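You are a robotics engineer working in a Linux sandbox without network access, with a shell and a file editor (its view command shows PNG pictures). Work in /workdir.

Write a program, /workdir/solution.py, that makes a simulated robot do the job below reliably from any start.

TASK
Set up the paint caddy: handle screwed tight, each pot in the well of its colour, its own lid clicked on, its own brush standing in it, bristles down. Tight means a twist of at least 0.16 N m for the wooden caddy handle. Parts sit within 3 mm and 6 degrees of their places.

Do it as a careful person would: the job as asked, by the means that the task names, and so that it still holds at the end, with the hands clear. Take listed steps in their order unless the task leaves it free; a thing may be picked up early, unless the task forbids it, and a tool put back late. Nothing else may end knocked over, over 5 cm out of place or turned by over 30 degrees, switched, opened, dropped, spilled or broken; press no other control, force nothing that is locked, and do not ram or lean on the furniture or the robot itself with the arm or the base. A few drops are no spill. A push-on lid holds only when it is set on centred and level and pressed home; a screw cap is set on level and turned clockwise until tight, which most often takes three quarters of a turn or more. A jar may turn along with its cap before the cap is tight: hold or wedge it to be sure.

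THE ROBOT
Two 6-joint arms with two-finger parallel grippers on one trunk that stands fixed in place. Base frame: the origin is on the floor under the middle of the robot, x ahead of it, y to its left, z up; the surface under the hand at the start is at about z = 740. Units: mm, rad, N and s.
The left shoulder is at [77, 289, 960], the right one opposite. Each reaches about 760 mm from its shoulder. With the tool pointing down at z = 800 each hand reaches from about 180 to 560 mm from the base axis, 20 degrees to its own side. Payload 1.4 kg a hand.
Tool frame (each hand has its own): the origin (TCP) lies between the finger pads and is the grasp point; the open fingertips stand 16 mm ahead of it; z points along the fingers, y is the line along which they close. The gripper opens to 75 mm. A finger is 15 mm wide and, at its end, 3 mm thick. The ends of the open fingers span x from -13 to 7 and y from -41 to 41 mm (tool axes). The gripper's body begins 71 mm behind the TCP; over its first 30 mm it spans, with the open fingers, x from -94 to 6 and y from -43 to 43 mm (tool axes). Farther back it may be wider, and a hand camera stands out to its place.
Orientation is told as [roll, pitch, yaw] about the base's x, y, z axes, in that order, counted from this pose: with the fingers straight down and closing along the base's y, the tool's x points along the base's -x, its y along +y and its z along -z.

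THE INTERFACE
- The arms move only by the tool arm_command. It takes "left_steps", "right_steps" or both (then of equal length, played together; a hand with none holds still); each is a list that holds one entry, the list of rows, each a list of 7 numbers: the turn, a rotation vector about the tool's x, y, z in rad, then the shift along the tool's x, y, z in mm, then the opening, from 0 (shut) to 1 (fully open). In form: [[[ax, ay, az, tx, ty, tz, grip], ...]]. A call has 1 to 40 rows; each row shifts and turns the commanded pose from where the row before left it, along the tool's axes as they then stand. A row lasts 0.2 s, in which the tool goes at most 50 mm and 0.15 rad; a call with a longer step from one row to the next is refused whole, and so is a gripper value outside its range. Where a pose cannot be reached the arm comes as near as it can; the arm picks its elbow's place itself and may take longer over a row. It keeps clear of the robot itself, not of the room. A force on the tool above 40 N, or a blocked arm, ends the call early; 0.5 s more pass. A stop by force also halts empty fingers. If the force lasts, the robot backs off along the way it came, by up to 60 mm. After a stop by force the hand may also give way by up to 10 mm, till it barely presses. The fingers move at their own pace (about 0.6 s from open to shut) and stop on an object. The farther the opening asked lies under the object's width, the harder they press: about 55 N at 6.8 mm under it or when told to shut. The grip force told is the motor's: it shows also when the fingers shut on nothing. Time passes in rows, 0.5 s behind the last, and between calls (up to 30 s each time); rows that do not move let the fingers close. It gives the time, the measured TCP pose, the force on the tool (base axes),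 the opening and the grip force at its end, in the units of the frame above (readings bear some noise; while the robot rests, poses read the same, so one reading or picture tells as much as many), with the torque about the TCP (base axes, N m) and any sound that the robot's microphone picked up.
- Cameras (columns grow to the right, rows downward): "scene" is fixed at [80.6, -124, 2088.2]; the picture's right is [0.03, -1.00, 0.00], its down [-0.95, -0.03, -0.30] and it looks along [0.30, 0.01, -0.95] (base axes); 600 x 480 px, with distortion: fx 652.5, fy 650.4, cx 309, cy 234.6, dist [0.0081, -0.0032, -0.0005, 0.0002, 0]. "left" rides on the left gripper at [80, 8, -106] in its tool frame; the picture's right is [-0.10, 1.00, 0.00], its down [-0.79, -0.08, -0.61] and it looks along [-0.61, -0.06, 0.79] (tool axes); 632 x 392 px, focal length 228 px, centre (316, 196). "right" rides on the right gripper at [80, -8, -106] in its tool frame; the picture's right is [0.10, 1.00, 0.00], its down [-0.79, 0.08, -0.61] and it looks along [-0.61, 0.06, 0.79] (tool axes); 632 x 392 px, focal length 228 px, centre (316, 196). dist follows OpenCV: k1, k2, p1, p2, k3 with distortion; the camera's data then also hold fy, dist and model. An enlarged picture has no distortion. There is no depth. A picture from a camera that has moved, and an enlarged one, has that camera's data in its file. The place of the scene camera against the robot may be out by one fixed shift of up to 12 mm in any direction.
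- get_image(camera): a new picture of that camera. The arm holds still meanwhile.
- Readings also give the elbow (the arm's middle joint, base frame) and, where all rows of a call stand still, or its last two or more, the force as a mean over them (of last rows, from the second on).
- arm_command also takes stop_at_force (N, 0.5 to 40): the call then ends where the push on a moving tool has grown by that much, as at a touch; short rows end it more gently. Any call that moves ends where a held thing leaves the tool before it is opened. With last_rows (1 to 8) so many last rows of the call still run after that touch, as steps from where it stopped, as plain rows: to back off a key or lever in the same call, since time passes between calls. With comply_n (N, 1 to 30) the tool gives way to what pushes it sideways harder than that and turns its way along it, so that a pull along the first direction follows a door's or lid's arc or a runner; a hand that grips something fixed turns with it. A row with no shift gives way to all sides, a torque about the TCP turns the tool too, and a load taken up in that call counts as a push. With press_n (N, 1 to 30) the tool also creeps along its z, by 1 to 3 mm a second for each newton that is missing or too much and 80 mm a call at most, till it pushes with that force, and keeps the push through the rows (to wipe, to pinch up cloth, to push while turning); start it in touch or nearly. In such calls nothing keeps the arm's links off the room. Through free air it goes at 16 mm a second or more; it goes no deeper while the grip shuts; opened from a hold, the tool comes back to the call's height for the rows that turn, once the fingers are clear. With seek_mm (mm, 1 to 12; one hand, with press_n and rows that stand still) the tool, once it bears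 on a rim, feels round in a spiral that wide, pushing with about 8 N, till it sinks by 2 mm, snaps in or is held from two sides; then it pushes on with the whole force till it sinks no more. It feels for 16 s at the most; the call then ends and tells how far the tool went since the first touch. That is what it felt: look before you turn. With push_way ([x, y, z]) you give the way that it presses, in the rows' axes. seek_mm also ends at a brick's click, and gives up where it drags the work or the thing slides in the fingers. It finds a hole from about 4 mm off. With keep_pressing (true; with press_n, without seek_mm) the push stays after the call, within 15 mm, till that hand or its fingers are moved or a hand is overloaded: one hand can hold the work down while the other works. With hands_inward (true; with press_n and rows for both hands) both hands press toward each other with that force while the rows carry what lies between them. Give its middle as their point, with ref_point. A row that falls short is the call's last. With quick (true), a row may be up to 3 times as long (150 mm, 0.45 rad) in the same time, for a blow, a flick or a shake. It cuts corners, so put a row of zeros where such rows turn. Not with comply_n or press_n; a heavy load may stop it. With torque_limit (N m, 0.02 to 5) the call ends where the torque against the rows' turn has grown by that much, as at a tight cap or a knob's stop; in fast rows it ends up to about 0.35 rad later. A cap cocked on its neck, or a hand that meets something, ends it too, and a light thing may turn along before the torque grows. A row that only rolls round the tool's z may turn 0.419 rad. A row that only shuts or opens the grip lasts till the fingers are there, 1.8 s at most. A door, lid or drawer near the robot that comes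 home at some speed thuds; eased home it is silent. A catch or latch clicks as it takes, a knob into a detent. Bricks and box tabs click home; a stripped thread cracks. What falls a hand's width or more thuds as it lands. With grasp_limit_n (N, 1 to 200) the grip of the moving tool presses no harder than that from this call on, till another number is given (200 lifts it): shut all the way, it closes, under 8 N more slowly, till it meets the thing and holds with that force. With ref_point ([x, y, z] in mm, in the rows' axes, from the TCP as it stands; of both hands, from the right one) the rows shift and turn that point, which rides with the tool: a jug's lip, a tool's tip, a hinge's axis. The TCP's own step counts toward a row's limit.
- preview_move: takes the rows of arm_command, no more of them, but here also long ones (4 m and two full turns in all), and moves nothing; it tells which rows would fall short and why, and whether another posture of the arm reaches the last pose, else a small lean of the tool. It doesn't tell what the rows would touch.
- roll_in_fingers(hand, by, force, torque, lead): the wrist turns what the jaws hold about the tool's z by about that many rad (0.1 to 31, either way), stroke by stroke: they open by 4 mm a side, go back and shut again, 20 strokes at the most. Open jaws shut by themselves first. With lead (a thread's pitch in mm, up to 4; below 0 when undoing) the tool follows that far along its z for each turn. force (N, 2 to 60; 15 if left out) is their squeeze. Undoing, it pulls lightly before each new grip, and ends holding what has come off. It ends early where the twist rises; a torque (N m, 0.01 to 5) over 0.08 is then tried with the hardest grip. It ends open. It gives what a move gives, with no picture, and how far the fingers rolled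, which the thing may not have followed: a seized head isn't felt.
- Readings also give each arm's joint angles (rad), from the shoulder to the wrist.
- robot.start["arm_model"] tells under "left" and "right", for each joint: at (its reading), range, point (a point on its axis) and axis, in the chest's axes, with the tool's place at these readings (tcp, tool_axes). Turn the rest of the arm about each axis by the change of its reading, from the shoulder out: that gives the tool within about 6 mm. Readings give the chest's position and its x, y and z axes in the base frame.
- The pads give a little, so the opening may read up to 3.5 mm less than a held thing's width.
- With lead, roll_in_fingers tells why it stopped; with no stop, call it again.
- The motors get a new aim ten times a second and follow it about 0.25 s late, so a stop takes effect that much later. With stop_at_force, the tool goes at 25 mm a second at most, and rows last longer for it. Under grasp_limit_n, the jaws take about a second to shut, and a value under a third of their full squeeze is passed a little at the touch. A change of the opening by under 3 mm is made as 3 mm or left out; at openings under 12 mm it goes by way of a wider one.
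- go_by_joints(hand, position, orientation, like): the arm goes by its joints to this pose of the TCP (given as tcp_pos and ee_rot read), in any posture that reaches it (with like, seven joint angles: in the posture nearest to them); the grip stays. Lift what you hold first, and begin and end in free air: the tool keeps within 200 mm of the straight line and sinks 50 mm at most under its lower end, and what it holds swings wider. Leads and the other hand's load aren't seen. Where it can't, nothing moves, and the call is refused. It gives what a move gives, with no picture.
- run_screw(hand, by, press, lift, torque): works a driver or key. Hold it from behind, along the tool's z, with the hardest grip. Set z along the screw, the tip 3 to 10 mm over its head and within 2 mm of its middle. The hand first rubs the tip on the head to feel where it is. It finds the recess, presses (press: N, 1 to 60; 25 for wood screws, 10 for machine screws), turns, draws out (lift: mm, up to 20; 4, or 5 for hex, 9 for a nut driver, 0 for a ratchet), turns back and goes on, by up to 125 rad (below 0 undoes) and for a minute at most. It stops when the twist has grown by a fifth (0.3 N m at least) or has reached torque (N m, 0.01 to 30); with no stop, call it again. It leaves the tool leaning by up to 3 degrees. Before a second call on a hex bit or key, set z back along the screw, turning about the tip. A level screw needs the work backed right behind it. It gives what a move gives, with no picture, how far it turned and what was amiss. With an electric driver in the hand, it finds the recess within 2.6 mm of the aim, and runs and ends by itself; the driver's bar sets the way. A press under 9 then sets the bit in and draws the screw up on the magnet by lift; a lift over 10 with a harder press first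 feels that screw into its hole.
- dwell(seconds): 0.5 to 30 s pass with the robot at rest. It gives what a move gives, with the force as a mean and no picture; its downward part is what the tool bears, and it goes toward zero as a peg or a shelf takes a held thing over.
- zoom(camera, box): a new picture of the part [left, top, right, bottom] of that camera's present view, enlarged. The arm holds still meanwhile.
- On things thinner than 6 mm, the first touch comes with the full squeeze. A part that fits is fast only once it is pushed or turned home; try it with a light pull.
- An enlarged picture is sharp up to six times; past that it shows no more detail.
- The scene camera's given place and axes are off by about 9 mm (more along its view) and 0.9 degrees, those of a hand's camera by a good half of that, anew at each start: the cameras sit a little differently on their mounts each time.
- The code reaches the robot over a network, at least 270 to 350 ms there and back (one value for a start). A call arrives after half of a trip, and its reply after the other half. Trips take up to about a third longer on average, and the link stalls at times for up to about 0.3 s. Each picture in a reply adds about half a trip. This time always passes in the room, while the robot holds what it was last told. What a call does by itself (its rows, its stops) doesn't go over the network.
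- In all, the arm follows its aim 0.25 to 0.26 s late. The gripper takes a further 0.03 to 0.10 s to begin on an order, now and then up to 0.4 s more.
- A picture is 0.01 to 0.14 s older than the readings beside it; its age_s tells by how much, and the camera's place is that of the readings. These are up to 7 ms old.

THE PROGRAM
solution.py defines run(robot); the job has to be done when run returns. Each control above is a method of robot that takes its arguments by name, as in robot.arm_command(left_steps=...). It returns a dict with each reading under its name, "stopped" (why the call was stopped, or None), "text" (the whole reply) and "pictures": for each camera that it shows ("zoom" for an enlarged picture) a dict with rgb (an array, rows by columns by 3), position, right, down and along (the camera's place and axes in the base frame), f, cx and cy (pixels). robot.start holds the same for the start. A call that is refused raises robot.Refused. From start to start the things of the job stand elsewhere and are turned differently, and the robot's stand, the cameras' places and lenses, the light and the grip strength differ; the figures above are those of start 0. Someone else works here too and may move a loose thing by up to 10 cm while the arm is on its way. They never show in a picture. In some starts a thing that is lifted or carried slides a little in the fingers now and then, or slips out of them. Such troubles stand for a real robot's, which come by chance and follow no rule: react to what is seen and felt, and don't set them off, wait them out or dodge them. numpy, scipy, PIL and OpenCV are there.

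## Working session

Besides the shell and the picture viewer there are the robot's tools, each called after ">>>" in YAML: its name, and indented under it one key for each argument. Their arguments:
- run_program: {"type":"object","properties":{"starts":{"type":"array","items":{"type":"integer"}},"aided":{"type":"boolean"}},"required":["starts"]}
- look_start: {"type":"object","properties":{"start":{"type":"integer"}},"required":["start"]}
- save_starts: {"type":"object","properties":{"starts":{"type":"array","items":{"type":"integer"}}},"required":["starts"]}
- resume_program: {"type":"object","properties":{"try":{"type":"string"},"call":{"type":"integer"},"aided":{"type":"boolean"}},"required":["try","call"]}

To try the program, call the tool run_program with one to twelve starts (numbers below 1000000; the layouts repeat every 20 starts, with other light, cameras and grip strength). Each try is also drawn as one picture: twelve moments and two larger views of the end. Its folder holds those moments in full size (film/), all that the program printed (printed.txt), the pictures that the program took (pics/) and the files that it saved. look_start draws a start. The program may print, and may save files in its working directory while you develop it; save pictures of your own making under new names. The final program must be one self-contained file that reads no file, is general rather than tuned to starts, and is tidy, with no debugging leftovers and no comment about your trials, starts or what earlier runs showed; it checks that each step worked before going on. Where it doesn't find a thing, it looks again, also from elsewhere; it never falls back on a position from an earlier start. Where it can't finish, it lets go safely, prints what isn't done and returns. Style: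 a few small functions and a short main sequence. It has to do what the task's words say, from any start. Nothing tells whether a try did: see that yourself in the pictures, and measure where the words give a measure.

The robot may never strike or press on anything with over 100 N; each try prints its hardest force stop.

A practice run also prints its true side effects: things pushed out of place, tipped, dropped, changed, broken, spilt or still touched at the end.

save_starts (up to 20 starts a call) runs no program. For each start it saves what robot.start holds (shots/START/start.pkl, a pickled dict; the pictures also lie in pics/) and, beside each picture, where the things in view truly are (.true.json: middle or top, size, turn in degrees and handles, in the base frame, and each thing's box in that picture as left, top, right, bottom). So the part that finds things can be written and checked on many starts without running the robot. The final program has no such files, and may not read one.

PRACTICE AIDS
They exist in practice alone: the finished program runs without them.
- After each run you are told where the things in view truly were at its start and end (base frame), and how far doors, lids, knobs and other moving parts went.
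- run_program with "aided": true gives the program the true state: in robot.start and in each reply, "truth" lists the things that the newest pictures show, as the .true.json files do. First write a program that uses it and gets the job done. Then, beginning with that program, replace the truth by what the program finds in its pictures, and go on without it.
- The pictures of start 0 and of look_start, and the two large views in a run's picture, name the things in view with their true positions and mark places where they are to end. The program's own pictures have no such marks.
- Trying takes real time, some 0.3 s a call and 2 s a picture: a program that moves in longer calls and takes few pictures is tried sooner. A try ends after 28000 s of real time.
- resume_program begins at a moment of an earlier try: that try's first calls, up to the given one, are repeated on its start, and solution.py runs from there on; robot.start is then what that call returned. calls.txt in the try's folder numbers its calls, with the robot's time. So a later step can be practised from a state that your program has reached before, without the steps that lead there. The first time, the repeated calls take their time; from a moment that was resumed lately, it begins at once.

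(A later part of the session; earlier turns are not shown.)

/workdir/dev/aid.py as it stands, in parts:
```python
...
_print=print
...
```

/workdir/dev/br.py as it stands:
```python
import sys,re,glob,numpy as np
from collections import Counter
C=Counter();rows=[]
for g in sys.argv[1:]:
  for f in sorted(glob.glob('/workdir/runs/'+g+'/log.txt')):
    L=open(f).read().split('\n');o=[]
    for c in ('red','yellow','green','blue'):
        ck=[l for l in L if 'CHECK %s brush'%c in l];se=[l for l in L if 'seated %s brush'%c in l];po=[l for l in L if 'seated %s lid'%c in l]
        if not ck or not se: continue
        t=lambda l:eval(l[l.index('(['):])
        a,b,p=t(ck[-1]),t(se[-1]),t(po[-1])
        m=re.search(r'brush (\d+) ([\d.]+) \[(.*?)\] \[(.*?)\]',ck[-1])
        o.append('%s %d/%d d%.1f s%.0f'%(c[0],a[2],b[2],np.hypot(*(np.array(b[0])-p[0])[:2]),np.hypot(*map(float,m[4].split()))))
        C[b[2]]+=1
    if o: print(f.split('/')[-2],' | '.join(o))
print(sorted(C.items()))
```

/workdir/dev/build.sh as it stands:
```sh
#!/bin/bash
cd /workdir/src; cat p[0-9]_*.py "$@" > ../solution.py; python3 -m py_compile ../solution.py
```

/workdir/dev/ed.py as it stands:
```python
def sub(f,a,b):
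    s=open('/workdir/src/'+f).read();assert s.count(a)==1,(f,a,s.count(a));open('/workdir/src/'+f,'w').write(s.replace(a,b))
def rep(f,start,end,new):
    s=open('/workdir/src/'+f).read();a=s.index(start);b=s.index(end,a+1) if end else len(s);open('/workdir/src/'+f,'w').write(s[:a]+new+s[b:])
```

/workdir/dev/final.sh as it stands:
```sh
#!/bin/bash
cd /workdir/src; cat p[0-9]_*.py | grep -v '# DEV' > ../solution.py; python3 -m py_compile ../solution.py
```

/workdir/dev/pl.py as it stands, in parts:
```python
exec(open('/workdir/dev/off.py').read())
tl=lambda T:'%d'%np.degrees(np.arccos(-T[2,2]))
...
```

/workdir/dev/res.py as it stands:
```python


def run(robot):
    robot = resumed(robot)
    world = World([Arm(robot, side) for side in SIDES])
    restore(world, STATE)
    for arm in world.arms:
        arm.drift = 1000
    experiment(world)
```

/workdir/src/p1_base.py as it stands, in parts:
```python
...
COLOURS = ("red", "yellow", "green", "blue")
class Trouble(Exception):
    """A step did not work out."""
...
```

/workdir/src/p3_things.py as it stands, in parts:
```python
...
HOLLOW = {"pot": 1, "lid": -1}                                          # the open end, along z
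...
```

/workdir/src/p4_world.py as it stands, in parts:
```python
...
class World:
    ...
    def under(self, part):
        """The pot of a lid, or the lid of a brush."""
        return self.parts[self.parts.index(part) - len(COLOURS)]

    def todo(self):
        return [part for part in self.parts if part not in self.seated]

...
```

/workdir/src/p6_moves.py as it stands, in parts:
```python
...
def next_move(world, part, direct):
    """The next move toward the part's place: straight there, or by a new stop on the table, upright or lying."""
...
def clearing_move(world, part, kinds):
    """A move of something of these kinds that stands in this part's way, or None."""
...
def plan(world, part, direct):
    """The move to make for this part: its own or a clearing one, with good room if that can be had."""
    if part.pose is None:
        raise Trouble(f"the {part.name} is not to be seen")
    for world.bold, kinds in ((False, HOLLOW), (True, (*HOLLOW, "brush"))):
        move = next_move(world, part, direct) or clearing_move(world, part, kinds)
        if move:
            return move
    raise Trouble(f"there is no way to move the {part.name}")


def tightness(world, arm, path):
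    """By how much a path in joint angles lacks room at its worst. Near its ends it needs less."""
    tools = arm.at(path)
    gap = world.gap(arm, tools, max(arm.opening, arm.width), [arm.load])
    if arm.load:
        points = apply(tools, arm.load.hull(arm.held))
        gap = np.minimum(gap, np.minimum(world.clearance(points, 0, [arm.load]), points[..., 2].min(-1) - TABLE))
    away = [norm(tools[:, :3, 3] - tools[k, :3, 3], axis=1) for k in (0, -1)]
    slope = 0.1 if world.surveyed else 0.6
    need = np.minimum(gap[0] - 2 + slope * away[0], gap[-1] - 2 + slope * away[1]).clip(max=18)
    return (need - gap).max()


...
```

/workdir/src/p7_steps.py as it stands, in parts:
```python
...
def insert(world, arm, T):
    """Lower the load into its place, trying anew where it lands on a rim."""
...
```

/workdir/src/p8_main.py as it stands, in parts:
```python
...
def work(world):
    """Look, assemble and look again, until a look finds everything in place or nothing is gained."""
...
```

```bash
cd /workdir; cat > /tmp/e.py <<'EOF'
import sys;sys.path.insert(0,'/workdir/dev')
from ed import *
sub('p4_world.py','''        return self.parts[self.parts.index(part) - len(COLOURS)]
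''','''        return (self.pots if part.kind == "lid" else self.lids)[COLOURS.index(part.tint)]

    def postpone(self, part):
        """Let the others of its kind go first."""
        kinds = [other.kind for other in self.parts]
        self.parts.sort(key=lambda other: (kinds.index(other.kind), other is part))
''')
rep('p6_moves.py','''    if part.pose is None:
        raise Trouble(f"the {part.name} is not to be seen")''','\n\ndef tightness','''    for world.bold, kinds in ((False, HOLLOW), (True, (*HOLLOW, "brush"))):
        move = part.pose is not None and (next_move(world, part, direct) or clearing_move(world, part, kinds))
        if move:
            return move
    world.postpone(part)
    raise Trouble(f"the {part.name} is " + ("not to be seen" if part.pose is None else "out of reach"))
''')
EOF
python3 /tmp/e.py; cat > /tmp/x.py <<'EOF'
STATE='/workdir/runs/050_start164/w702.pkl'
def experiment(world):
    work(world)
    _print("Not done:", [p.name for p in world.todo()], [p.name for p in world.leaning])
EOF
dev/build.sh ../dev/aid.py ../dev/res.py /tmp/x.py
```

```text
(no output)
```

>>> resume_program:
  try: "050_start164"
  call: 702
  aided: true

```text
start 164: the program ran to its end; ended at 1883 s after 200 calls; force stops 0; side effects: none; picture: runs/051_start164/film.png
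truly, at the start (base frame, mm): paint caddy middle [480.0, 0.0, 764.0], turned -90.0 degrees; red paint pot middle [506.0, 296.0, 771.0], turned 59.0 degrees; red chubby brush middle [456.0, -319.0, 822.0], turned -88.0 degrees; yellow paint pot middle [269.0, 166.0, 771.0], turned -125.0 degrees; yellow chubby brush middle [458.0, -365.0, 822.0], turned -88.0 degrees; green paint pot middle [395.0, 453.0, 771.0], turned -49.0 degrees; green chubby brush middle [460.0, -411.0, 822.0], turned -88.0 degrees; blue paint pot middle [334.0, 256.0, 771.0], turned 93.0 degrees; blue chubby brush middle [455.0, -274.0, 822.0], turned -88.0 degrees; wooden caddy handle middle [592.0, 13.0, 757.0], turned -20.0 degrees; red funnel lid middle [409.0, 268.0, 751.0], turned 169.0 degrees; yellow funnel lid middle [612.0, 154.0, 751.0], turned 147.0 degrees; green funnel lid middle [354.0, -277.0, 751.0], turned -140.0 degrees; blue funnel lid middle [363.0, 126.0, 751.0], turned -127.0 degrees; brush block middle [457.0, -342.0, 764.0], turned -88.0 degrees
truly, at the end (base frame, mm): paint caddy middle [481.0, -3.0, 764.0], turned -90.0 degrees; red paint pot middle [487.0, 133.0, 779.0], turned 39.0 degrees; red chubby brush middle [488.0, 133.0, 826.0], turned -46.0 degrees; yellow paint pot middle [487.0, 58.0, 779.0], turned -120.0 degrees; yellow chubby brush middle [486.0, 58.0, 827.0], turned -21.0 degrees; green paint pot middle [487.0, -64.0, 779.0], turned -21.0 degrees; green chubby brush middle [488.0, -64.0, 826.0], turned 150.0 degrees; blue paint pot middle [486.0, -140.0, 779.0], turned 51.0 degrees; blue chubby brush middle [485.0, -140.0, 826.0], turned -76.0 degrees; wooden caddy handle middle [487.0, -3.0, 827.0], turned 5.0 degrees; red funnel lid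 middle [487.0, 133.0, 811.0], turned 150.0 degrees; yellow funnel lid middle [487.0, 58.0, 811.0], turned 116.0 degrees; green funnel lid middle [487.0, -64.0, 811.0], turned -64.0 degrees; blue funnel lid middle [486.0, -140.0, 811.0], turned -175.0 degrees; brush block middle [458.0, -342.0, 764.0], turned -88.0 degrees
Setback: a part slipped from the fingers
Not done: [] []
```

```bash
cd /workdir; grep -v "seated " runs/051_start164/log.txt | cut -c1-170 | head -48
```

```text
#47   found brush block [ 455.7 -347.   788. ] 1.0 ([458.0, -342.0, 764.0], -88.0, 0) 455 0.94 
#47 locate green brush [(0.22, 123, 0.21), (0.17, 103, 0.17)]
#47   found blue brush [ 452.9 -277.6  822.2] 1.0 ([455.0, -273.0, 822.0], -88.0, 0) 522 0.98 
#47 locate green brush [(0.22, 123, 0.21), (0.17, 103, 0.17)]
#47   found green brush [ 725.3 -344.8  747.3] -0.01 ([724.0, -339.0, 747.0], 121.0, 89) 529 0.89 thorough
#47 ===== green brush right tilt 45.0 stop [277.5  52.5 747.3] BOLD
#49 see green brush 108 0.89 [0.5 0.4 0.1] [ 724.8 -343.8  747.8] ([724.0, -339.0, 747.0], 121.0, 89)
#51 see green brush 103 0.85 [ 0.1 -0.3 -3. ] [ 721.9 -344.8  748.3] ([724.0, -339.0, 747.0], 121.0, 89)
#53 at [-0.9 -0.2 -0.3] [-0.   0.2  0.5]
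#54 width 10.8
#56   slid? 20 0.91 [0.1 0.1 0.  0.4 0.3] 26 0.67
#56 held green brush 26 0.67 [ 0.4 -5.4  6.5] [-2.1 -0. ] [ 727.1 -340.3  811.7] 89.8 ([724.0, -340.0, 810.0], 121.0, 89)
#57    STOPPED stopped in row 40 (right hand): the held thing left the tool; the commanded pose is now the measured one
#57    ! heard: thud, thud
#57 Setback: a part slipped from the fingers
#103   found brush block [ 455.8 -347.7  788. ] 1.0 ([458.0, -342.0, 764.0], -88.0, 0) 439 0.91 
#103 locate green brush [(0.22, 117, 0.2), (0.18, 94, 0.16), (0.18, 6, 0.02)]
#103   found blue brush [ 453.1 -278.1  822.2] 1.0 ([455.0, -273.0, 822.0], -88.0, 0) 532 0.98 
#103 locate green brush [(0.22, 117, 0.2), (0.18, 94, 0.16), (0.18, 6, 0.02)]
#103   found green brush [288.1 225.6 747.3] 0.02 ([287.0, 228.0, 747.0], 60.0, 89) 490 0.92 thorough
#103 ===== green brush left tilt 1.0 stop None 
#106 see green brush 119 1.0 [ 0.2 -0.8  1.9] [290.2 225.5 746.3] ([287.0, 228.0, 747.0], 60.0, 89)
#108 see green brush 117 1.0 [ 0.3  0.4 -0.3] [289.7 225.2 746.6] ([287.0, 228.0, 747.0], 60.0, 89)
#110 at [-0.9 -0.1  0. ] [0.3 0.5 0.3]
#111 width 14.0
#113 held green brush 83 1.0 [0.8 0.5 0.5] [-0.2  0. ] [289.3 224.7 806.1] 90.6 ([287.0, 227.0, 806.0], 60.0, 89)
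#116 held green brush 85 1.0 [0.7 0.6 0.5] [-0.2 -0. ] [486.9 -72.  925.8] 0.1 ([488.0, -68.0, 926.0], 150.0, 1)
#116 caddy 0 0.0 [-0.  -0.   0.1] [481.   -7.1 772. ] -90.6 ([481.0, -3.0, 764.0], -90.0, 0)
#116 under lid 0 0.0 [0. 0. 0.] [486.5 -69.3 821.8] ([487.0, -65.0, 811.0], -62.0, 0)
#117    stray [ 0.5 -0.9  0. ] [0. 0. 0.]
#119 held green brush 85 1.0 [0.8 0.7 0.5] [-0.1 -0.1] [486.5 -70.1 884.9] 0.3 ([488.0, -66.0, 885.0], 150.0, 1)
#119 caddy 0 0.0 [-0.  -0.   0.1] [481.   -7.1 772. ] -90.6 ([481.0, -3.0, 764.0], -90.0, 0)
#119 under lid 0 0.0 [0. 0. 0.] [486.5 -69.3 821.8] ([487.0, -65.0, 811.0], -62.0, 0)
#120 down 30 [ 0.6  0.2 29.9] [-0.1 -0.2  0.7]
#121 down 0 [-0.5  0.6  1.8] [-0.7  1.5  1.1]
#122 press [-0.9  0.1  1. ] [-1.   1.6  3.6]
#127 caddy 0 0.0 [-0.  -0.   0.1] [481.   -7.1 772. ] -90.6 ([481.0, -3.0, 764.0], -90.0, 0)
#127 CHECK green brush 59 1.0 [-0.8 -0.  -0.8] [-0.  -0.1] ([488.0, -64.0, 826.0], 150.0, 0)
#127 ===== blue brush right tilt 23.0 stop None 
#131 see blue brush 119 0.99 [-0.4  0.7  1.5] [ 451.6 -277.5  823.8] ([455.0, -273.0, 822.0], -88.0, 0)
#133 see blue brush 120 1.0 [0.4 0.3 0.3] [ 451.6 -277.3  824.1] ([455.0, -273.0, 822.0], -88.0, 0)
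#135 at [-0.6  0.1  0.5] [-0.1  0.2  0.8]
#136 width 14.0
#138 held blue brush 80 1.0 [0.6 0.2 1.4] [-0.2 -0.4] [ 452.  -276.7  884.3] 1.8 ([455.0, -273.0, 884.0], -88.0, 0)
#141 held blue brush 81 1.0 [0.5 0.2 1.2] [-0.2 -0.2] [ 483.8 -142.1  927.2] 0.4 ([486.0, -137.0, 927.0], -76.0, 2)
#141 caddy 218 0.84 [0.3 0.4 0.4] [481.4  -7.4 772.3] -90.8 ([481.0, -3.0, 764.0], -90.0, 0)
#141 under lid 65 0.97 [ 0.   0.8 -0.1] [ 485.5 -143.7  822.3] ([486.0, -139.0, 811.0], -175.0, 0)
#142    stray [ 0.6 -0.6  0. ] [0. 0. 0.]
```

```bash
cd /workdir; dev/final.sh; python3 dev/lint.py; cp solution.py dev/final_051.py; dev/build.sh ../dev/aid.py
```

```text
long __init__ 30
unused arg outline eye
undefined set()
```

>>> run_program:
  starts: [167,168,169,170,171,172,173,174,175,176]
  aided: true

```text
start 167: the program ran to its end; ended at 1535 s after 736 calls; force stops 0; side effects: none; picture: runs/052_start167/film.png
truly, at the start (base frame, mm): paint caddy middle [459.0, -57.0, 764.0], turned -91.0 degrees; red paint pot middle [396.0, 249.0, 771.0], turned -36.0 degrees; red chubby brush middle [509.0, -369.0, 822.0], turned -107.0 degrees; yellow paint pot middle [531.0, 333.0, 771.0], turned -46.0 degrees; yellow chubby brush middle [496.0, -413.0, 822.0], turned -107.0 degrees; green paint pot middle [575.0, 46.0, 771.0], turned -127.0 degrees; green chubby brush middle [482.0, -457.0, 822.0], turned -107.0 degrees; blue paint pot middle [616.0, -66.0, 771.0], turned 147.0 degrees; blue chubby brush middle [522.0, -325.0, 822.0], turned -107.0 degrees; wooden caddy handle middle [652.0, -312.0, 757.0], turned 153.0 degrees; red funnel lid middle [589.0, -208.0, 751.0], turned 21.0 degrees; yellow funnel lid middle [299.0, 117.0, 751.0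], turned 112.0 degrees; green funnel lid middle [351.0, -443.0, 751.0], turned -15.0 degrees; blue funnel lid middle [336.0, -90.0, 751.0], turned 164.0 degrees; brush block middle [502.0, -391.0, 764.0], turned -107.0 degrees
truly, at the end (base frame, mm): paint caddy middle [460.0, -58.0, 764.0], turned -91.0 degrees; red paint pot middle [469.0, 79.0, 779.0], turned -54.0 degrees; red chubby brush middle [469.0, 78.0, 826.0], turned -54.0 degrees; yellow paint pot middle [468.0, 4.0, 779.0], turned -112.0 degrees; yellow chubby brush middle [467.0, 4.0, 826.0], turned -5.0 degrees; green paint pot middle [464.0, -120.0, 779.0], turned -152.0 degrees; green chubby brush middle [463.0, -121.0, 826.0], turned -65.0 degrees; blue paint pot middle [463.0, -195.0, 779.0], turned 122.0 degrees; blue chubby brush middle [463.0, -196.0, 827.0], turned -84.0 degrees; wooden caddy handle middle [466.0, -58.0, 827.0], turned 119.0 degrees; red funnel lid middle [469.0, 79.0, 811.0], turned 43.0 degrees; yellow funnel lid middle [468.0, 4.0, 811.0], turned 93.0 degrees; green funnel lid middle [464.0, -120.0, 811.0], turned 85.0 degrees; blue funnel lid middle [463.0, -195.0, 811.0], turned 145.0 degrees; brush block middle [502.0, -391.0, 764.0], turned -107.0 degrees
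Not done: []

start 168: the program ran to its end; ended at 1657 s after 766 calls; force stops 0; side effects: none; picture: runs/052_start168/film.png
truly, at the start (base frame, mm): paint caddy middle [560.0, -290.0, 764.0], turned -91.0 degrees; red paint pot middle [309.0, 279.0, 771.0], turned 3.0 degrees; red chubby brush middle [460.0, -292.0, 822.0], turned -90.0 degrees; yellow paint pot middle [553.0, 188.0, 771.0], turned -124.0 degrees; yellow chubby brush middle [460.0, -338.0, 822.0], turned -90.0 degrees; green paint pot middle [637.0, 220.0, 771.0], turned -46.0 degrees; green chubby brush middle [460.0, -384.0, 822.0], turned -90.0 degrees; blue paint pot middle [512.0, 378.0, 771.0], turned 95.0 degrees; blue chubby brush middle [460.0, -246.0, 822.0], turned -90.0 degrees; wooden caddy handle middle [275.0, -122.0, 757.0], turned -98.0 degrees; red funnel lid middle [397.0, 109.0, 751.0], turned 151.0 degrees; yellow funnel lid middle [496.0, 85.0, 751.0], turned -169.0 degrees; green funnel lid middle [280.0, 42.0, 751.0], turned -127.0 degrees; blue funnel lid middle [496.0, -2.0, 751.0], turned -20.0 degrees; brush block middle [460.0, -315.0, 764.0], turned -90.0 degrees
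truly, at the end (base frame, mm): paint caddy middle [561.0, -289.0, 764.0], turned -91.0 degrees; red paint pot middle [569.0, -152.0, 779.0], turned -60.0 degrees; red chubby brush middle [568.0, -152.0, 826.0], turned -73.0 degrees; yellow paint pot middle [567.0, -228.0, 779.0], turned 176.0 degrees; yellow chubby brush middle [567.0, -229.0, 827.0], turned -31.0 degrees; green paint pot middle [565.0, -351.0, 779.0], turned -75.0 degrees; green chubby brush middle [566.0, -350.0, 826.0], turned -84.0 degrees; blue paint pot middle [565.0, -426.0, 779.0], turned 10.0 degrees; blue chubby brush middle [565.0, -426.0, 826.0], turned -109.0 degrees; wooden caddy handle middle [567.0, -289.0, 827.0], turned -81.0 degrees; red funnel lid middle [569.0, -152.0, 811.0], turned 119.0 degrees; yellow funnel lid middle [567.0, -228.0, 811.0], turned 101.0 degrees; green funnel lid middle [565.0, -351.0, 811.0], turned -134.0 degrees; blue funnel lid middle [565.0, -426.0, 811.0], turned -63.0 degrees; brush block middle [460.0, -315.0, 764.0], turned -90.0 degrees
Not done: []

start 169: the program ran to its end; ended at 1525 s after 724 calls; force stops 0; side effects: none; picture: runs/052_start169/film.png
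truly, at the start (base frame, mm): paint caddy middle [485.0, 33.0, 764.0], turned -77.0 degrees; red paint pot middle [418.0, 415.0, 771.0], turned -170.0 degrees; red chubby brush middle [663.0, -209.0, 822.0], turned -83.0 degrees; yellow paint pot middle [420.0, 270.0, 771.0], turned -57.0 degrees; yellow chubby brush middle [669.0, -255.0, 822.0], turned -83.0 degrees; green paint pot middle [659.0, 25.0, 771.0], turned 113.0 degrees; green chubby brush middle [674.0, -301.0, 822.0], turned -83.0 degrees; blue paint pot middle [598.0, 411.0, 771.0], turned -49.0 degrees; blue chubby brush middle [658.0, -164.0, 822.0], turned -83.0 degrees; wooden caddy handle middle [488.0, -211.0, 757.0], turned -165.0 degrees; red funnel lid middle [328.0, -190.0, 751.0], turned 65.0 degrees; yellow funnel lid middle [572.0, 270.0, 751.0], turned -67.0 degrees; green funnel lid middle [378.0, -303.0, 751.0], turned -86.0 degrees; blue funnel lid middle [323.0, 288.0, 751.0], turned 41.0 degrees; brush block middle [666.0, -232.0, 764.0], turned -83.0 degrees
truly, at the end (base frame, mm): paint caddy middle [486.0, 33.0, 764.0], turned -78.0 degrees; red paint pot middle [462.0, 167.0, 779.0], turned 173.0 degrees; red chubby brush middle [463.0, 166.0, 826.0], turned -34.0 degrees; yellow paint pot middle [478.0, 94.0, 779.0], turned -110.0 degrees; yellow chubby brush middle [478.0, 93.0, 827.0], turned -21.0 degrees; green paint pot middle [505.0, -27.0, 779.0], turned -175.0 degrees; green chubby brush middle [504.0, -28.0, 826.0], turned -52.0 degrees; blue paint pot middle [521.0, -100.0, 779.0], turned -109.0 degrees; blue chubby brush middle [521.0, -101.0, 826.0], turned -70.0 degrees; wooden caddy handle middle [492.0, 34.0, 827.0], turned -16.0 degrees; red funnel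 lid middle [462.0, 167.0, 811.0], turned 110.0 degrees; yellow funnel lid middle [478.0, 94.0, 811.0], turned -103.0 degrees; green funnel lid middle [505.0, -27.0, 811.0], turned -21.0 degrees; blue funnel lid middle [521.0, -100.0, 811.0], turned -48.0 degrees
Not done: []

start 170: the program ran to its end; ended at 1793 s after 827 calls; force stops 0; side effects: none; picture: runs/052_start170/film.png
truly, at the start (base frame, mm): paint caddy middle [463.0, 111.0, 764.0], turned -85.0 degrees; red paint pot middle [494.0, 466.0, 771.0], turned -97.0 degrees; red chubby brush middle [498.0, -217.0, 822.0], turned -98.0 degrees; yellow paint pot middle [682.0, 419.0, 771.0], turned 130.0 degrees; yellow chubby brush middle [491.0, -263.0, 822.0], turned -98.0 degrees; green paint pot middle [349.0, 215.0, 771.0], turned -180.0 degrees; green chubby brush middle [485.0, -308.0, 822.0], turned -98.0 degrees; blue paint pot middle [587.0, 85.0, 771.0], turned -84.0 degrees; blue chubby brush middle [504.0, -172.0, 822.0], turned -98.0 degrees; wooden caddy handle middle [609.0, -238.0, 757.0], turned -35.0 degrees; red funnel lid middle [596.0, -32.0, 751.0], turned 135.0 degrees; yellow funnel lid middle [330.0, 328.0, 751.0], turned 63.0 degrees; green funnel lid middle [331.0, 107.0, 751.0], turned -112.0 degrees; blue funnel lid middle [597.0, 297.0, 751.0], turned -67.0 degrees; brush block middle [494.0, -240.0, 764.0], turned -98.0 degrees
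truly, at the end (base frame, mm): paint caddy middle [464.0, 109.0, 764.0], turned -85.0 degrees; red paint pot middle [458.0, 246.0, 779.0], turned -129.0 degrees; red chubby brush middle [458.0, 247.0, 827.0], turned -39.0 degrees; yellow paint pot middle [465.0, 170.0, 779.0], turned 61.0 degrees; yellow chubby brush middle [465.0, 169.0, 826.0], turned -39.0 degrees; green paint pot middle [476.0, 48.0, 779.0], turned 143.0 degrees; green chubby brush middle [476.0, 47.0, 826.0], turned -57.0 degrees; blue paint pot middle [482.0, -28.0, 779.0], turned -103.0 degrees; blue chubby brush middle [481.0, -27.0, 826.0], turned -93.0 degrees; wooden caddy handle middle [470.0, 109.0, 827.0], turned 123.0 degrees; red funnel lid middle [458.0, 246.0, 811.0], turned -166.0 degrees; yellow funnel lid middle [465.0, 170.0, 811.0], turned -23.0 degrees; green funnel lid middle [476.0, 48.0, 811.0], turned -124.0 degrees; blue funnel lid middle [482.0, -28.0, 811.0], turned -80.0 degrees
Setback: the brown handle is not where it was
Not done: []

start 171: the program ran to its end; ended at 1647 s after 765 calls; force stops 0; side effects: none; picture: runs/052_start171/film.png
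truly, at the start (base frame, mm): paint caddy middle [450.0, 32.0, 764.0], turned -103.0 degrees; red paint pot middle [421.0, 338.0, 771.0], turned 103.0 degrees; red chubby brush middle [426.0, -340.0, 822.0], turned -62.0 degrees; yellow paint pot middle [270.0, 314.0, 771.0], turned 16.0 degrees; yellow chubby brush middle [448.0, -380.0, 822.0], turned -62.0 degrees; green paint pot middle [585.0, 75.0, 771.0], turned -70.0 degrees; green chubby brush middle [470.0, -420.0, 822.0], turned -62.0 degrees; blue paint pot middle [559.0, 331.0, 771.0], turned 106.0 degrees; blue chubby brush middle [404.0, -299.0, 822.0], turned -62.0 degrees; wooden caddy handle middle [597.0, -190.0, 757.0], turned -75.0 degrees; red funnel lid middle [604.0, -76.0, 751.0], turned -127.0 degrees; yellow funnel lid middle [282.0, -63.0, 751.0], turned 165.0 degrees; green funnel lid middle [314.0, -187.0, 751.0], turned 106.0 degrees; blue funnel lid middle [309.0, 66.0, 751.0], turned 20.0 degrees; brush block middle [437.0, -360.0, 764.0], turned -62.0 degrees
truly, at the end (base frame, mm): paint caddy middle [450.0, 32.0, 764.0], turned -104.0 degrees; red paint pot middle [488.0, 163.0, 779.0], turned 44.0 degrees; red chubby brush middle [489.0, 164.0, 826.0], turned -45.0 degrees; yellow paint pot middle [471.0, 91.0, 779.0], turned -6.0 degrees; yellow chubby brush middle [471.0, 90.0, 826.0], turned 3.0 degrees; green paint pot middle [441.0, -30.0, 779.0], turned -79.0 degrees; green chubby brush middle [442.0, -30.0, 826.0], turned -9.0 degrees; blue paint pot middle [424.0, -102.0, 779.0], turned 32.0 degrees; blue chubby brush middle [424.0, -103.0, 827.0], turned -32.0 degrees; wooden caddy handle middle [456.0, 31.0, 827.0], turned -65.0 degrees; red funnel lid middle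 [488.0, 163.0, 811.0], turned -86.0 degrees; yellow funnel lid middle [471.0, 91.0, 811.0], turned 122.0 degrees; green funnel lid middle [441.0, -30.0, 811.0], turned 152.0 degrees; blue funnel lid middle [424.0, -102.0, 811.0], turned -5.0 degrees; brush block middle [437.0, -360.0, 764.0], turned -62.0 degrees
Setback: the red pot is not where it was
Not done: []

start 172: the program ran to its end; ended at 1483 s after 700 calls; force stops 0; side effects: none; picture: runs/052_start172/film.png
truly, at the start (base frame, mm): paint caddy middle [530.0, 0.0, 764.0], turned -90.0 degrees; red paint pot middle [512.0, 400.0, 771.0], turned 93.0 degrees; red chubby brush middle [518.0, -344.0, 822.0], turned -119.0 degrees; yellow paint pot middle [409.0, 218.0, 771.0], turned 1.0 degrees; yellow chubby brush middle [495.0, -384.0, 822.0], turned -119.0 degrees; green paint pot middle [639.0, 170.0, 771.0], turned -163.0 degrees; green chubby brush middle [473.0, -424.0, 822.0], turned -119.0 degrees; blue paint pot middle [634.0, 16.0, 771.0], turned 148.0 degrees; blue chubby brush middle [540.0, -303.0, 822.0], turned -119.0 degrees; wooden caddy handle middle [419.0, 66.0, 757.0], turned -93.0 degrees; red funnel lid middle [421.0, -59.0, 751.0], turned 40.0 degrees; yellow funnel lid middle [502.0, 272.0, 751.0], turned -170.0 degrees; green funnel lid middle [397.0, -168.0, 751.0], turned 16.0 degrees; blue funnel lid middle [320.0, 109.0, 751.0], turned -132.0 degrees; brush block middle [507.0, -364.0, 764.0], turned -119.0 degrees
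truly, at the end (base frame, mm): paint caddy middle [531.0, -3.0, 764.0], turned -90.0 degrees; red paint pot middle [538.0, 134.0, 779.0], turned 66.0 degrees; red chubby brush middle [539.0, 135.0, 826.0], turned -62.0 degrees; yellow paint pot middle [537.0, 59.0, 779.0], turned -49.0 degrees; yellow chubby brush middle [536.0, 59.0, 827.0], turned -35.0 degrees; green paint pot middle [537.0, -65.0, 779.0], turned -136.0 degrees; green chubby brush middle [536.0, -65.0, 826.0], turned -78.0 degrees; blue paint pot middle [537.0, -140.0, 779.0], turned -140.0 degrees; blue chubby brush middle [536.0, -141.0, 826.0], turned -101.0 degrees; wooden caddy handle middle [537.0, -3.0, 827.0], turned 127.0 degrees; red funnel lid middle [538.0, 134.0, 811.0], turned 66.0 degrees; yellow funnel lid middle [537.0, 59.0, 811.0], turned 134.0 degrees; green funnel lid middle [537.0, -65.0, 811.0], turned 63.0 degrees; blue funnel lid middle [537.0, -140.0, 811.0], turned -169.0 degrees; brush block middle [506.0, -364.0, 764.0], turned -119.0 degrees
Not done: []

start 173: the program ran to its end; ended at 1752 s after 820 calls; force stops 0; side effects: none; picture: runs/052_start173/film.png
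truly, at the start (base frame, mm): paint caddy middle [527.0, 79.0, 764.0], turned 122.0 degrees; red paint pot middle [279.0, 277.0, 771.0], turned -134.0 degrees; red chubby brush middle [546.0, -226.0, 822.0], turned -69.0 degrees; yellow paint pot middle [531.0, 411.0, 771.0], turned -8.0 degrees; yellow chubby brush middle [563.0, -270.0, 822.0], turned -69.0 degrees; green paint pot middle [654.0, 371.0, 771.0], turned -8.0 degrees; green chubby brush middle [579.0, -313.0, 822.0], turned -69.0 degrees; blue paint pot middle [336.0, 157.0, 771.0], turned -32.0 degrees; blue chubby brush middle [530.0, -183.0, 822.0], turned -69.0 degrees; wooden caddy handle middle [440.0, -153.0, 757.0], turned -111.0 degrees; red funnel lid middle [347.0, -237.0, 751.0], turned -159.0 degrees; yellow funnel lid middle [331.0, 397.0, 751.0], turned 131.0 degrees; green funnel lid middle [290.0, -112.0, 751.0], turned 116.0 degrees; blue funnel lid middle [313.0, 8.0, 751.0], turned -170.0 degrees; brush block middle [555.0, -248.0, 764.0], turned -69.0 degrees
truly, at the end (base frame, mm): paint caddy middle [527.0, 79.0, 764.0], turned 122.0 degrees; red paint pot middle [593.0, -41.0, 779.0], turned -173.0 degrees; red chubby brush middle [592.0, -41.0, 826.0], turned -55.0 degrees; yellow paint pot middle [553.0, 23.0, 779.0], turned 96.0 degrees; yellow chubby brush middle [554.0, 24.0, 827.0], turned -37.0 degrees; green paint pot middle [488.0, 128.0, 779.0], turned -49.0 degrees; green chubby brush middle [489.0, 129.0, 826.0], turned -15.0 degrees; blue paint pot middle [449.0, 192.0, 779.0], turned -36.0 degrees; blue chubby brush middle [449.0, 191.0, 826.0], turned -28.0 degrees; wooden caddy handle middle [521.0, 76.0, 827.0], turned -20.0 degrees; red funnel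 lid middle [593.0, -41.0, 811.0], turned -173.0 degrees; yellow funnel lid middle [553.0, 23.0, 811.0], turned 56.0 degrees; green funnel lid middle [488.0, 128.0, 811.0], turned 127.0 degrees; blue funnel lid middle [449.0, 192.0, 811.0], turned -109.0 degrees
Setback: a part slipped from the fingers
Setback: the blue lid is not where it was
Not done: []

start 174: the program ran to its end; ended at 1458 s after 689 calls; force stops 0; side effects: none; picture: runs/052_start174/film.png
truly, at the start (base frame, mm): paint caddy middle [430.0, 250.0, 764.0], turned -90.0 degrees; red paint pot middle [460.0, 508.0, 771.0], turned 3.0 degrees; red chubby brush middle [505.0, -41.0, 822.0], turned -58.0 degrees; yellow paint pot middle [574.0, 389.0, 771.0], turned 138.0 degrees; yellow chubby brush middle [529.0, -80.0, 822.0], turned -58.0 degrees; green paint pot middle [590.0, 672.0, 771.0], turned 2.0 degrees; green chubby brush middle [554.0, -119.0, 822.0], turned -58.0 degrees; blue paint pot middle [326.0, 155.0, 771.0], turned -77.0 degrees; blue chubby brush middle [480.0, -2.0, 822.0], turned -58.0 degrees; wooden caddy handle middle [363.0, -219.0, 757.0], turned 74.0 degrees; red funnel lid middle [587.0, 276.0, 751.0], turned 102.0 degrees; yellow funnel lid middle [230.0, 372.0, 751.0], turned -78.0 degrees; green funnel lid middle [367.0, -24.0, 751.0], turned -164.0 degrees; blue funnel lid middle [269.0, 249.0, 751.0], turned 119.0 degrees; brush block middle [517.0, -61.0, 764.0], turned -58.0 degrees; leaflet middle [752.0, 341.0, 873.0], turned -88.0 degrees
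truly, at the end (base frame, mm): paint caddy middle [430.0, 250.0, 764.0], turned -90.0 degrees; red paint pot middle [436.0, 386.0, 779.0], turned 8.0 degrees; red chubby brush middle [435.0, 386.0, 827.0], turned -10.0 degrees; yellow paint pot middle [435.0, 312.0, 779.0], turned 64.0 degrees; yellow chubby brush middle [436.0, 311.0, 826.0], turned -14.0 degrees; green paint pot middle [436.0, 188.0, 779.0], turned 13.0 degrees; green chubby brush middle [435.0, 188.0, 826.0], turned -28.0 degrees; blue paint pot middle [436.0, 113.0, 779.0], turned -91.0 degrees; blue chubby brush middle [435.0, 114.0, 826.0], turned -46.0 degrees; wooden caddy handle middle [436.0, 250.0, 827.0], turned -32.0 degrees; red funnel lid middle [436.0, 386.0, 811.0], turned 168.0 degrees; yellow funnel lid middle [435.0, 312.0, 811.0], turned 31.0 degrees; green funnel lid middle [436.0, 188.0, 811.0], turned -148.0 degrees; blue funnel lid middle [436.0, 113.0, 811.0], turned 172.0 degrees
Not done: []

start 175: the program ran to its end; ended at 1408 s after 691 calls; force stops 0; side effects: none; picture: runs/052_start175/film.png
truly, at the start (base frame, mm): paint caddy middle [430.0, 150.0, 764.0], turned -90.0 degrees; red paint pot middle [357.0, 497.0, 771.0], turned 9.0 degrees; red chubby brush middle [531.0, -158.0, 822.0], turned -128.0 degrees; yellow paint pot middle [321.0, 203.0, 771.0], turned 174.0 degrees; yellow chubby brush middle [503.0, -195.0, 822.0], turned -128.0 degrees; green paint pot middle [440.0, 408.0, 771.0], turned -53.0 degrees; green chubby brush middle [475.0, -231.0, 822.0], turned -128.0 degrees; blue paint pot middle [528.0, 169.0, 771.0], turned -39.0 degrees; blue chubby brush middle [559.0, -122.0, 822.0], turned -128.0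 degrees; wooden caddy handle middle [316.0, 93.0, 757.0], turned -129.0 degrees; red funnel lid middle [364.0, -127.0, 751.0], turned -102.0 degrees; yellow funnel lid middle [332.0, 391.0, 751.0], turned 18.0 degrees; green funnel lid middle [532.0, 34.0, 751.0], turned -23.0 degrees; blue funnel lid middle [230.0, 252.0, 751.0], turned -58.0 degrees; brush block middle [517.0, -176.0, 764.0], turned -128.0 degrees; leaflet middle [694.0, 172.0, 873.0], turned -93.0 degrees
truly, at the end (base frame, mm): paint caddy middle [430.0, 150.0, 764.0], turned -90.0 degrees; red paint pot middle [436.0, 287.0, 779.0], turned -27.0 degrees; red chubby brush middle [436.0, 286.0, 826.0], turned -85.0 degrees; yellow paint pot middle [437.0, 212.0, 779.0], turned -109.0 degrees; yellow chubby brush middle [437.0, 212.0, 827.0], turned -103.0 degrees; green paint pot middle [436.0, 87.0, 779.0], turned -107.0 degrees; green chubby brush middle [435.0, 87.0, 827.0], turned -91.0 degrees; blue paint pot middle [436.0, 12.0, 779.0], turned -69.0 degrees; blue chubby brush middle [436.0, 11.0, 826.0], turned -103.0 degrees; wooden caddy handle middle [436.0, 150.0, 827.0], turned 137.0 degrees; red funnel lid middle [436.0, 287.0, 811.0], turned -54.0 degrees; yellow funnel lid middle [437.0, 212.0, 811.0], turned -85.0 degrees; green funnel lid middle [436.0, 87.0, 811.0], turned 2.0 degrees; blue funnel lid middle [436.0, 12.0, 811.0], turned -148.0 degrees
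Not done: []

start 176: the program ran to its end; ended at 1516 s after 728 calls; force stops 0; side effects: none; picture: runs/052_start176/film.png
truly, at the start (base frame, mm): paint caddy middle [495.0, 94.0, 764.0], turned -94.0 degrees; red paint pot middle [296.0, 167.0, 771.0], turned 150.0 degrees; red chubby brush middle [494.0, -200.0, 822.0], turned -83.0 degrees; yellow paint pot middle [449.0, 339.0, 771.0], turned -69.0 degrees; yellow chubby brush middle [500.0, -245.0, 822.0], turned -83.0 degrees; green paint pot middle [571.0, 333.0, 771.0], turned -52.0 degrees; green chubby brush middle [506.0, -291.0, 822.0], turned -83.0 degrees; blue paint pot middle [434.0, 498.0, 771.0], turned -175.0 degrees; blue chubby brush middle [489.0, -154.0, 822.0], turned -83.0 degrees; wooden caddy handle middle [643.0, -219.0, 757.0], turned -54.0 degrees; red funnel lid middle [611.0, 239.0, 751.0], turned -98.0 degrees; yellow funnel lid middle [385.0, 73.0, 751.0], turned -30.0 degrees; green funnel lid middle [318.0, -214.0, 751.0], turned 162.0 degrees; blue funnel lid middle [619.0, 31.0, 751.0], turned 55.0 degrees; brush block middle [497.0, -222.0, 764.0], turned -83.0 degrees
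truly, at the end (base frame, mm): paint caddy middle [496.0, 93.0, 764.0], turned -94.0 degrees; red paint pot middle [512.0, 230.0, 779.0], turned 171.0 degrees; red chubby brush middle [512.0, 230.0, 826.0], turned -32.0 degrees; yellow paint pot middle [507.0, 154.0, 779.0], turned -2.0 degrees; yellow chubby brush middle [507.0, 154.0, 827.0], turned -51.0 degrees; green paint pot middle [498.0, 30.0, 779.0], turned -86.0 degrees; green chubby brush middle [497.0, 30.0, 826.0], turned -51.0 degrees; blue paint pot middle [493.0, -44.0, 779.0], turned 109.0 degrees; blue chubby brush middle [492.0, -43.0, 826.0], turned -69.0 degrees; wooden caddy handle middle [502.0, 93.0, 827.0], turned -26.0 degrees; red funnel lid middle [512.0, 230.0, 811.0], turned -96.0 degrees; yellow funnel lid middle [507.0, 154.0, 811.0], turned -71.0 degrees; green funnel lid middle [498.0, 30.0, 811.0], turned -177.0 degrees; blue funnel lid middle [493.0, -44.0, 811.0], turned 3.0 degrees
Not done: []
```

```bash
cd /workdir; for r in runs/050* runs/052*; do echo $(basename $r) snaps $(grep -c "^heard.*snap" $r/replies.txt) cracks $(grep -c "^heard.*crack" $r/replies.txt) descents $(grep -c stray $r/log.txt) strokes $(grep -c " stroke " $r/log.txt) $(grep -h "nudge" $r/log.txt | cut -d' ' -f3- | tr -s ' '); done; python3 dev/br.py '052*' | tail -1; grep -h " stroke " runs/052_start167/log.txt | cut -c1-70 | tail -4
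```

```text
050_start157 snaps 4 cracks 0 descents 16 strokes 14 [ 8. 14. 26. -33. -33. -31. -33. -54.] 0.54
050_start158 snaps 4 cracks 0 descents 14 strokes 14 [ 6. 20. -22. -25. -30. -28. -26. -32. -33. -49.] 0.49
050_start159 snaps 4 cracks 0 descents 16 strokes 15 [ 32. -31. -31. -34. -64.] 0.64
050_start160 snaps 4 cracks 0 descents 15 strokes 14 [ 3. 18. -18. -26. -24. -26. -29. -34.] 0.34
050_start161 snaps 4 cracks 0 descents 13 strokes 15 [ 26. -34. -33. -29. -37.] 0.37
050_start162 snaps 4 cracks 0 descents 13 strokes 15 [ 17. 24. -28. -28. -29. -30. -42.] 0.42
050_start163 snaps 4 cracks 0 descents 15 strokes 15 [ 27. -29. -28. -28. -34. -53.] 0.53
050_start164 snaps 4 cracks 0 descents 11 strokes 14 [ 7. 18. 36. -29. -44.] 0.44
050_start165 snaps 4 cracks 0 descents 17 strokes 14 [ 2. 17. 34. -39.] 0.39
050_start166 snaps 4 cracks 0 descents 13 strokes 15 [ 16. 25. -32. -34. -30. -59.] 0.59
052_start167 snaps 4 cracks 0 descents 17 strokes 14 [ 9. 14. 26. -34. -30. -33. -55.] 0.55
052_start168 snaps 4 cracks 0 descents 17 strokes 15 [ 15. 26. -30. -39.] 0.39
052_start169 snaps 4 cracks 0 descents 15 strokes 14 [ 8. 13. 26. -32. -32. -33. -40.] 0.4
052_start170 snaps 4 cracks 0 descents 13 strokes 14 [ 3. 25. -18. 35. -33. -45.] 0.45
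052_start171 snaps 4 cracks 0 descents 13 strokes 14 [ 6. 21. -20. -24. -26. -31. -32. -31. -29. -32. -46.] 0.46
052_start172 snaps 4 cracks 0 descents 14 strokes 14 [ 7. 15. 28. -31. -35.] 0.35
052_start173 snaps 4 cracks 0 descents 14 strokes 14 [ 8. 17. 28. -28. -30. -33. -33. -38.] 0.38
052_start174 snaps 4 cracks 0 descents 13 strokes 14 [ 6. 19. -24. -28. -30. -33. -34.] 0.34
052_start175 snaps 4 cracks 0 descents 13 strokes 15 [ 30. -36.] 0.36
052_start176 snaps 4 cracks 0 descents 15 strokes 14 [ 0. 12. 24. -34.] 0.34
[(0, 31), (1, 9)]
#302 stroke [4. 3. 9. 7. 6. 4. 5.] [-2.1  1.2 -0.3] [-2.1 -1.1  5.3] 3
#315 stroke [ 5.  7.  9.  3.  6. 10.  7.] [-1.8  0.8 -0.5] [-1.6 -0.5 
#328 stroke [3. 3. 4. 5. 6. 2. 3.] [-1.3  1.1 -1.1] [-2.4 -1.3  4. ] 3
#341 stroke [4. 3. 6. 8. 5. 7. 6.] [-2.3  0.9 -1.3] [-2.7 -1.1  5.1] 3
```

```bash
cd /workdir; dev/final.sh; python3 dev/lint.py; grep -n -i "DEV\|truth\|pickle\|open(\|trial\|print(" solution.py; cmp solution.py dev/final_051.py; sed -n '/^# -* the job/,$p' solution.py
```

```text
long __init__ 30
unused arg outline eye
undefined set()
1744:            print("Setback:", trouble)
1758:        print("Giving up:", trouble)
1760:    print("Not done: " + ", ".join(todo) if todo else "The caddy is set up.")
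# ---------------------------------------------------------------- the job

def bring_forward(world):
    """Set down in the open the pots and lids that would get hemmed in."""
    world.bold = False
    for part in world.todo()[1:]:
        if part.kind in HOLLOW and part.pose is not None and stranded(world, part):
            move = next_move(world, part, False)
            if move:
                carry_out(world, move)


def assemble(world):
    """Put every part in its place, in order. A later part that lies on the caddy is taken off first."""
    handle, blocked = world.handle, None
    if handle not in world.seated and world.caddy.bears(handle) and upright(handle.pose):
        if norm((handle.pose - world.caddy.place(handle))[:3, 3]) < 12:
            screw_on(world)
    for _ in range(30):
        todo = world.todo()
        if todo:
            part = blocked or next(filter(world.caddy.bears, todo[1:]), todo[0])
            move = plan(world, part, part is todo[0])
            carry_out(world, move)
            blocked = None if move.part is part else part


def work(world):
    """Look, assemble and look again, until a look finds everything in place or nothing is gained."""
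    best, fruitless = 0, 0
    while fruitless < 10:
        try:
            back_off(world)
            survey(world)
            if world.todo():
                bring_forward(world)
                assemble(world)
            elif world.leaning:
                for brush in world.leaning:
                    straighten(world, brush)
            else:
                return
        except (Trouble, world.active.robot.Refused) as trouble:
            print("Setback:", trouble)
            world.dead_ends.append(world.active.tool)
        fruitless = 0 if len(world.seated) > best else fruitless + 1
        best = max(best, len(world.seated))


def run(robot):
    world = World([Arm(robot, side) for side in SIDES])
    try:
        calibrate(world)
        work(world)
        back_off(world)
        park(world, world.active)
    except (Trouble, robot.Refused) as trouble:
        print("Giving up:", trouble)
    todo = [part.name for part in [*world.todo(), *world.leaning]]
    print("Not done: " + ", ".join(todo) if todo else "The caddy is set up.")
```

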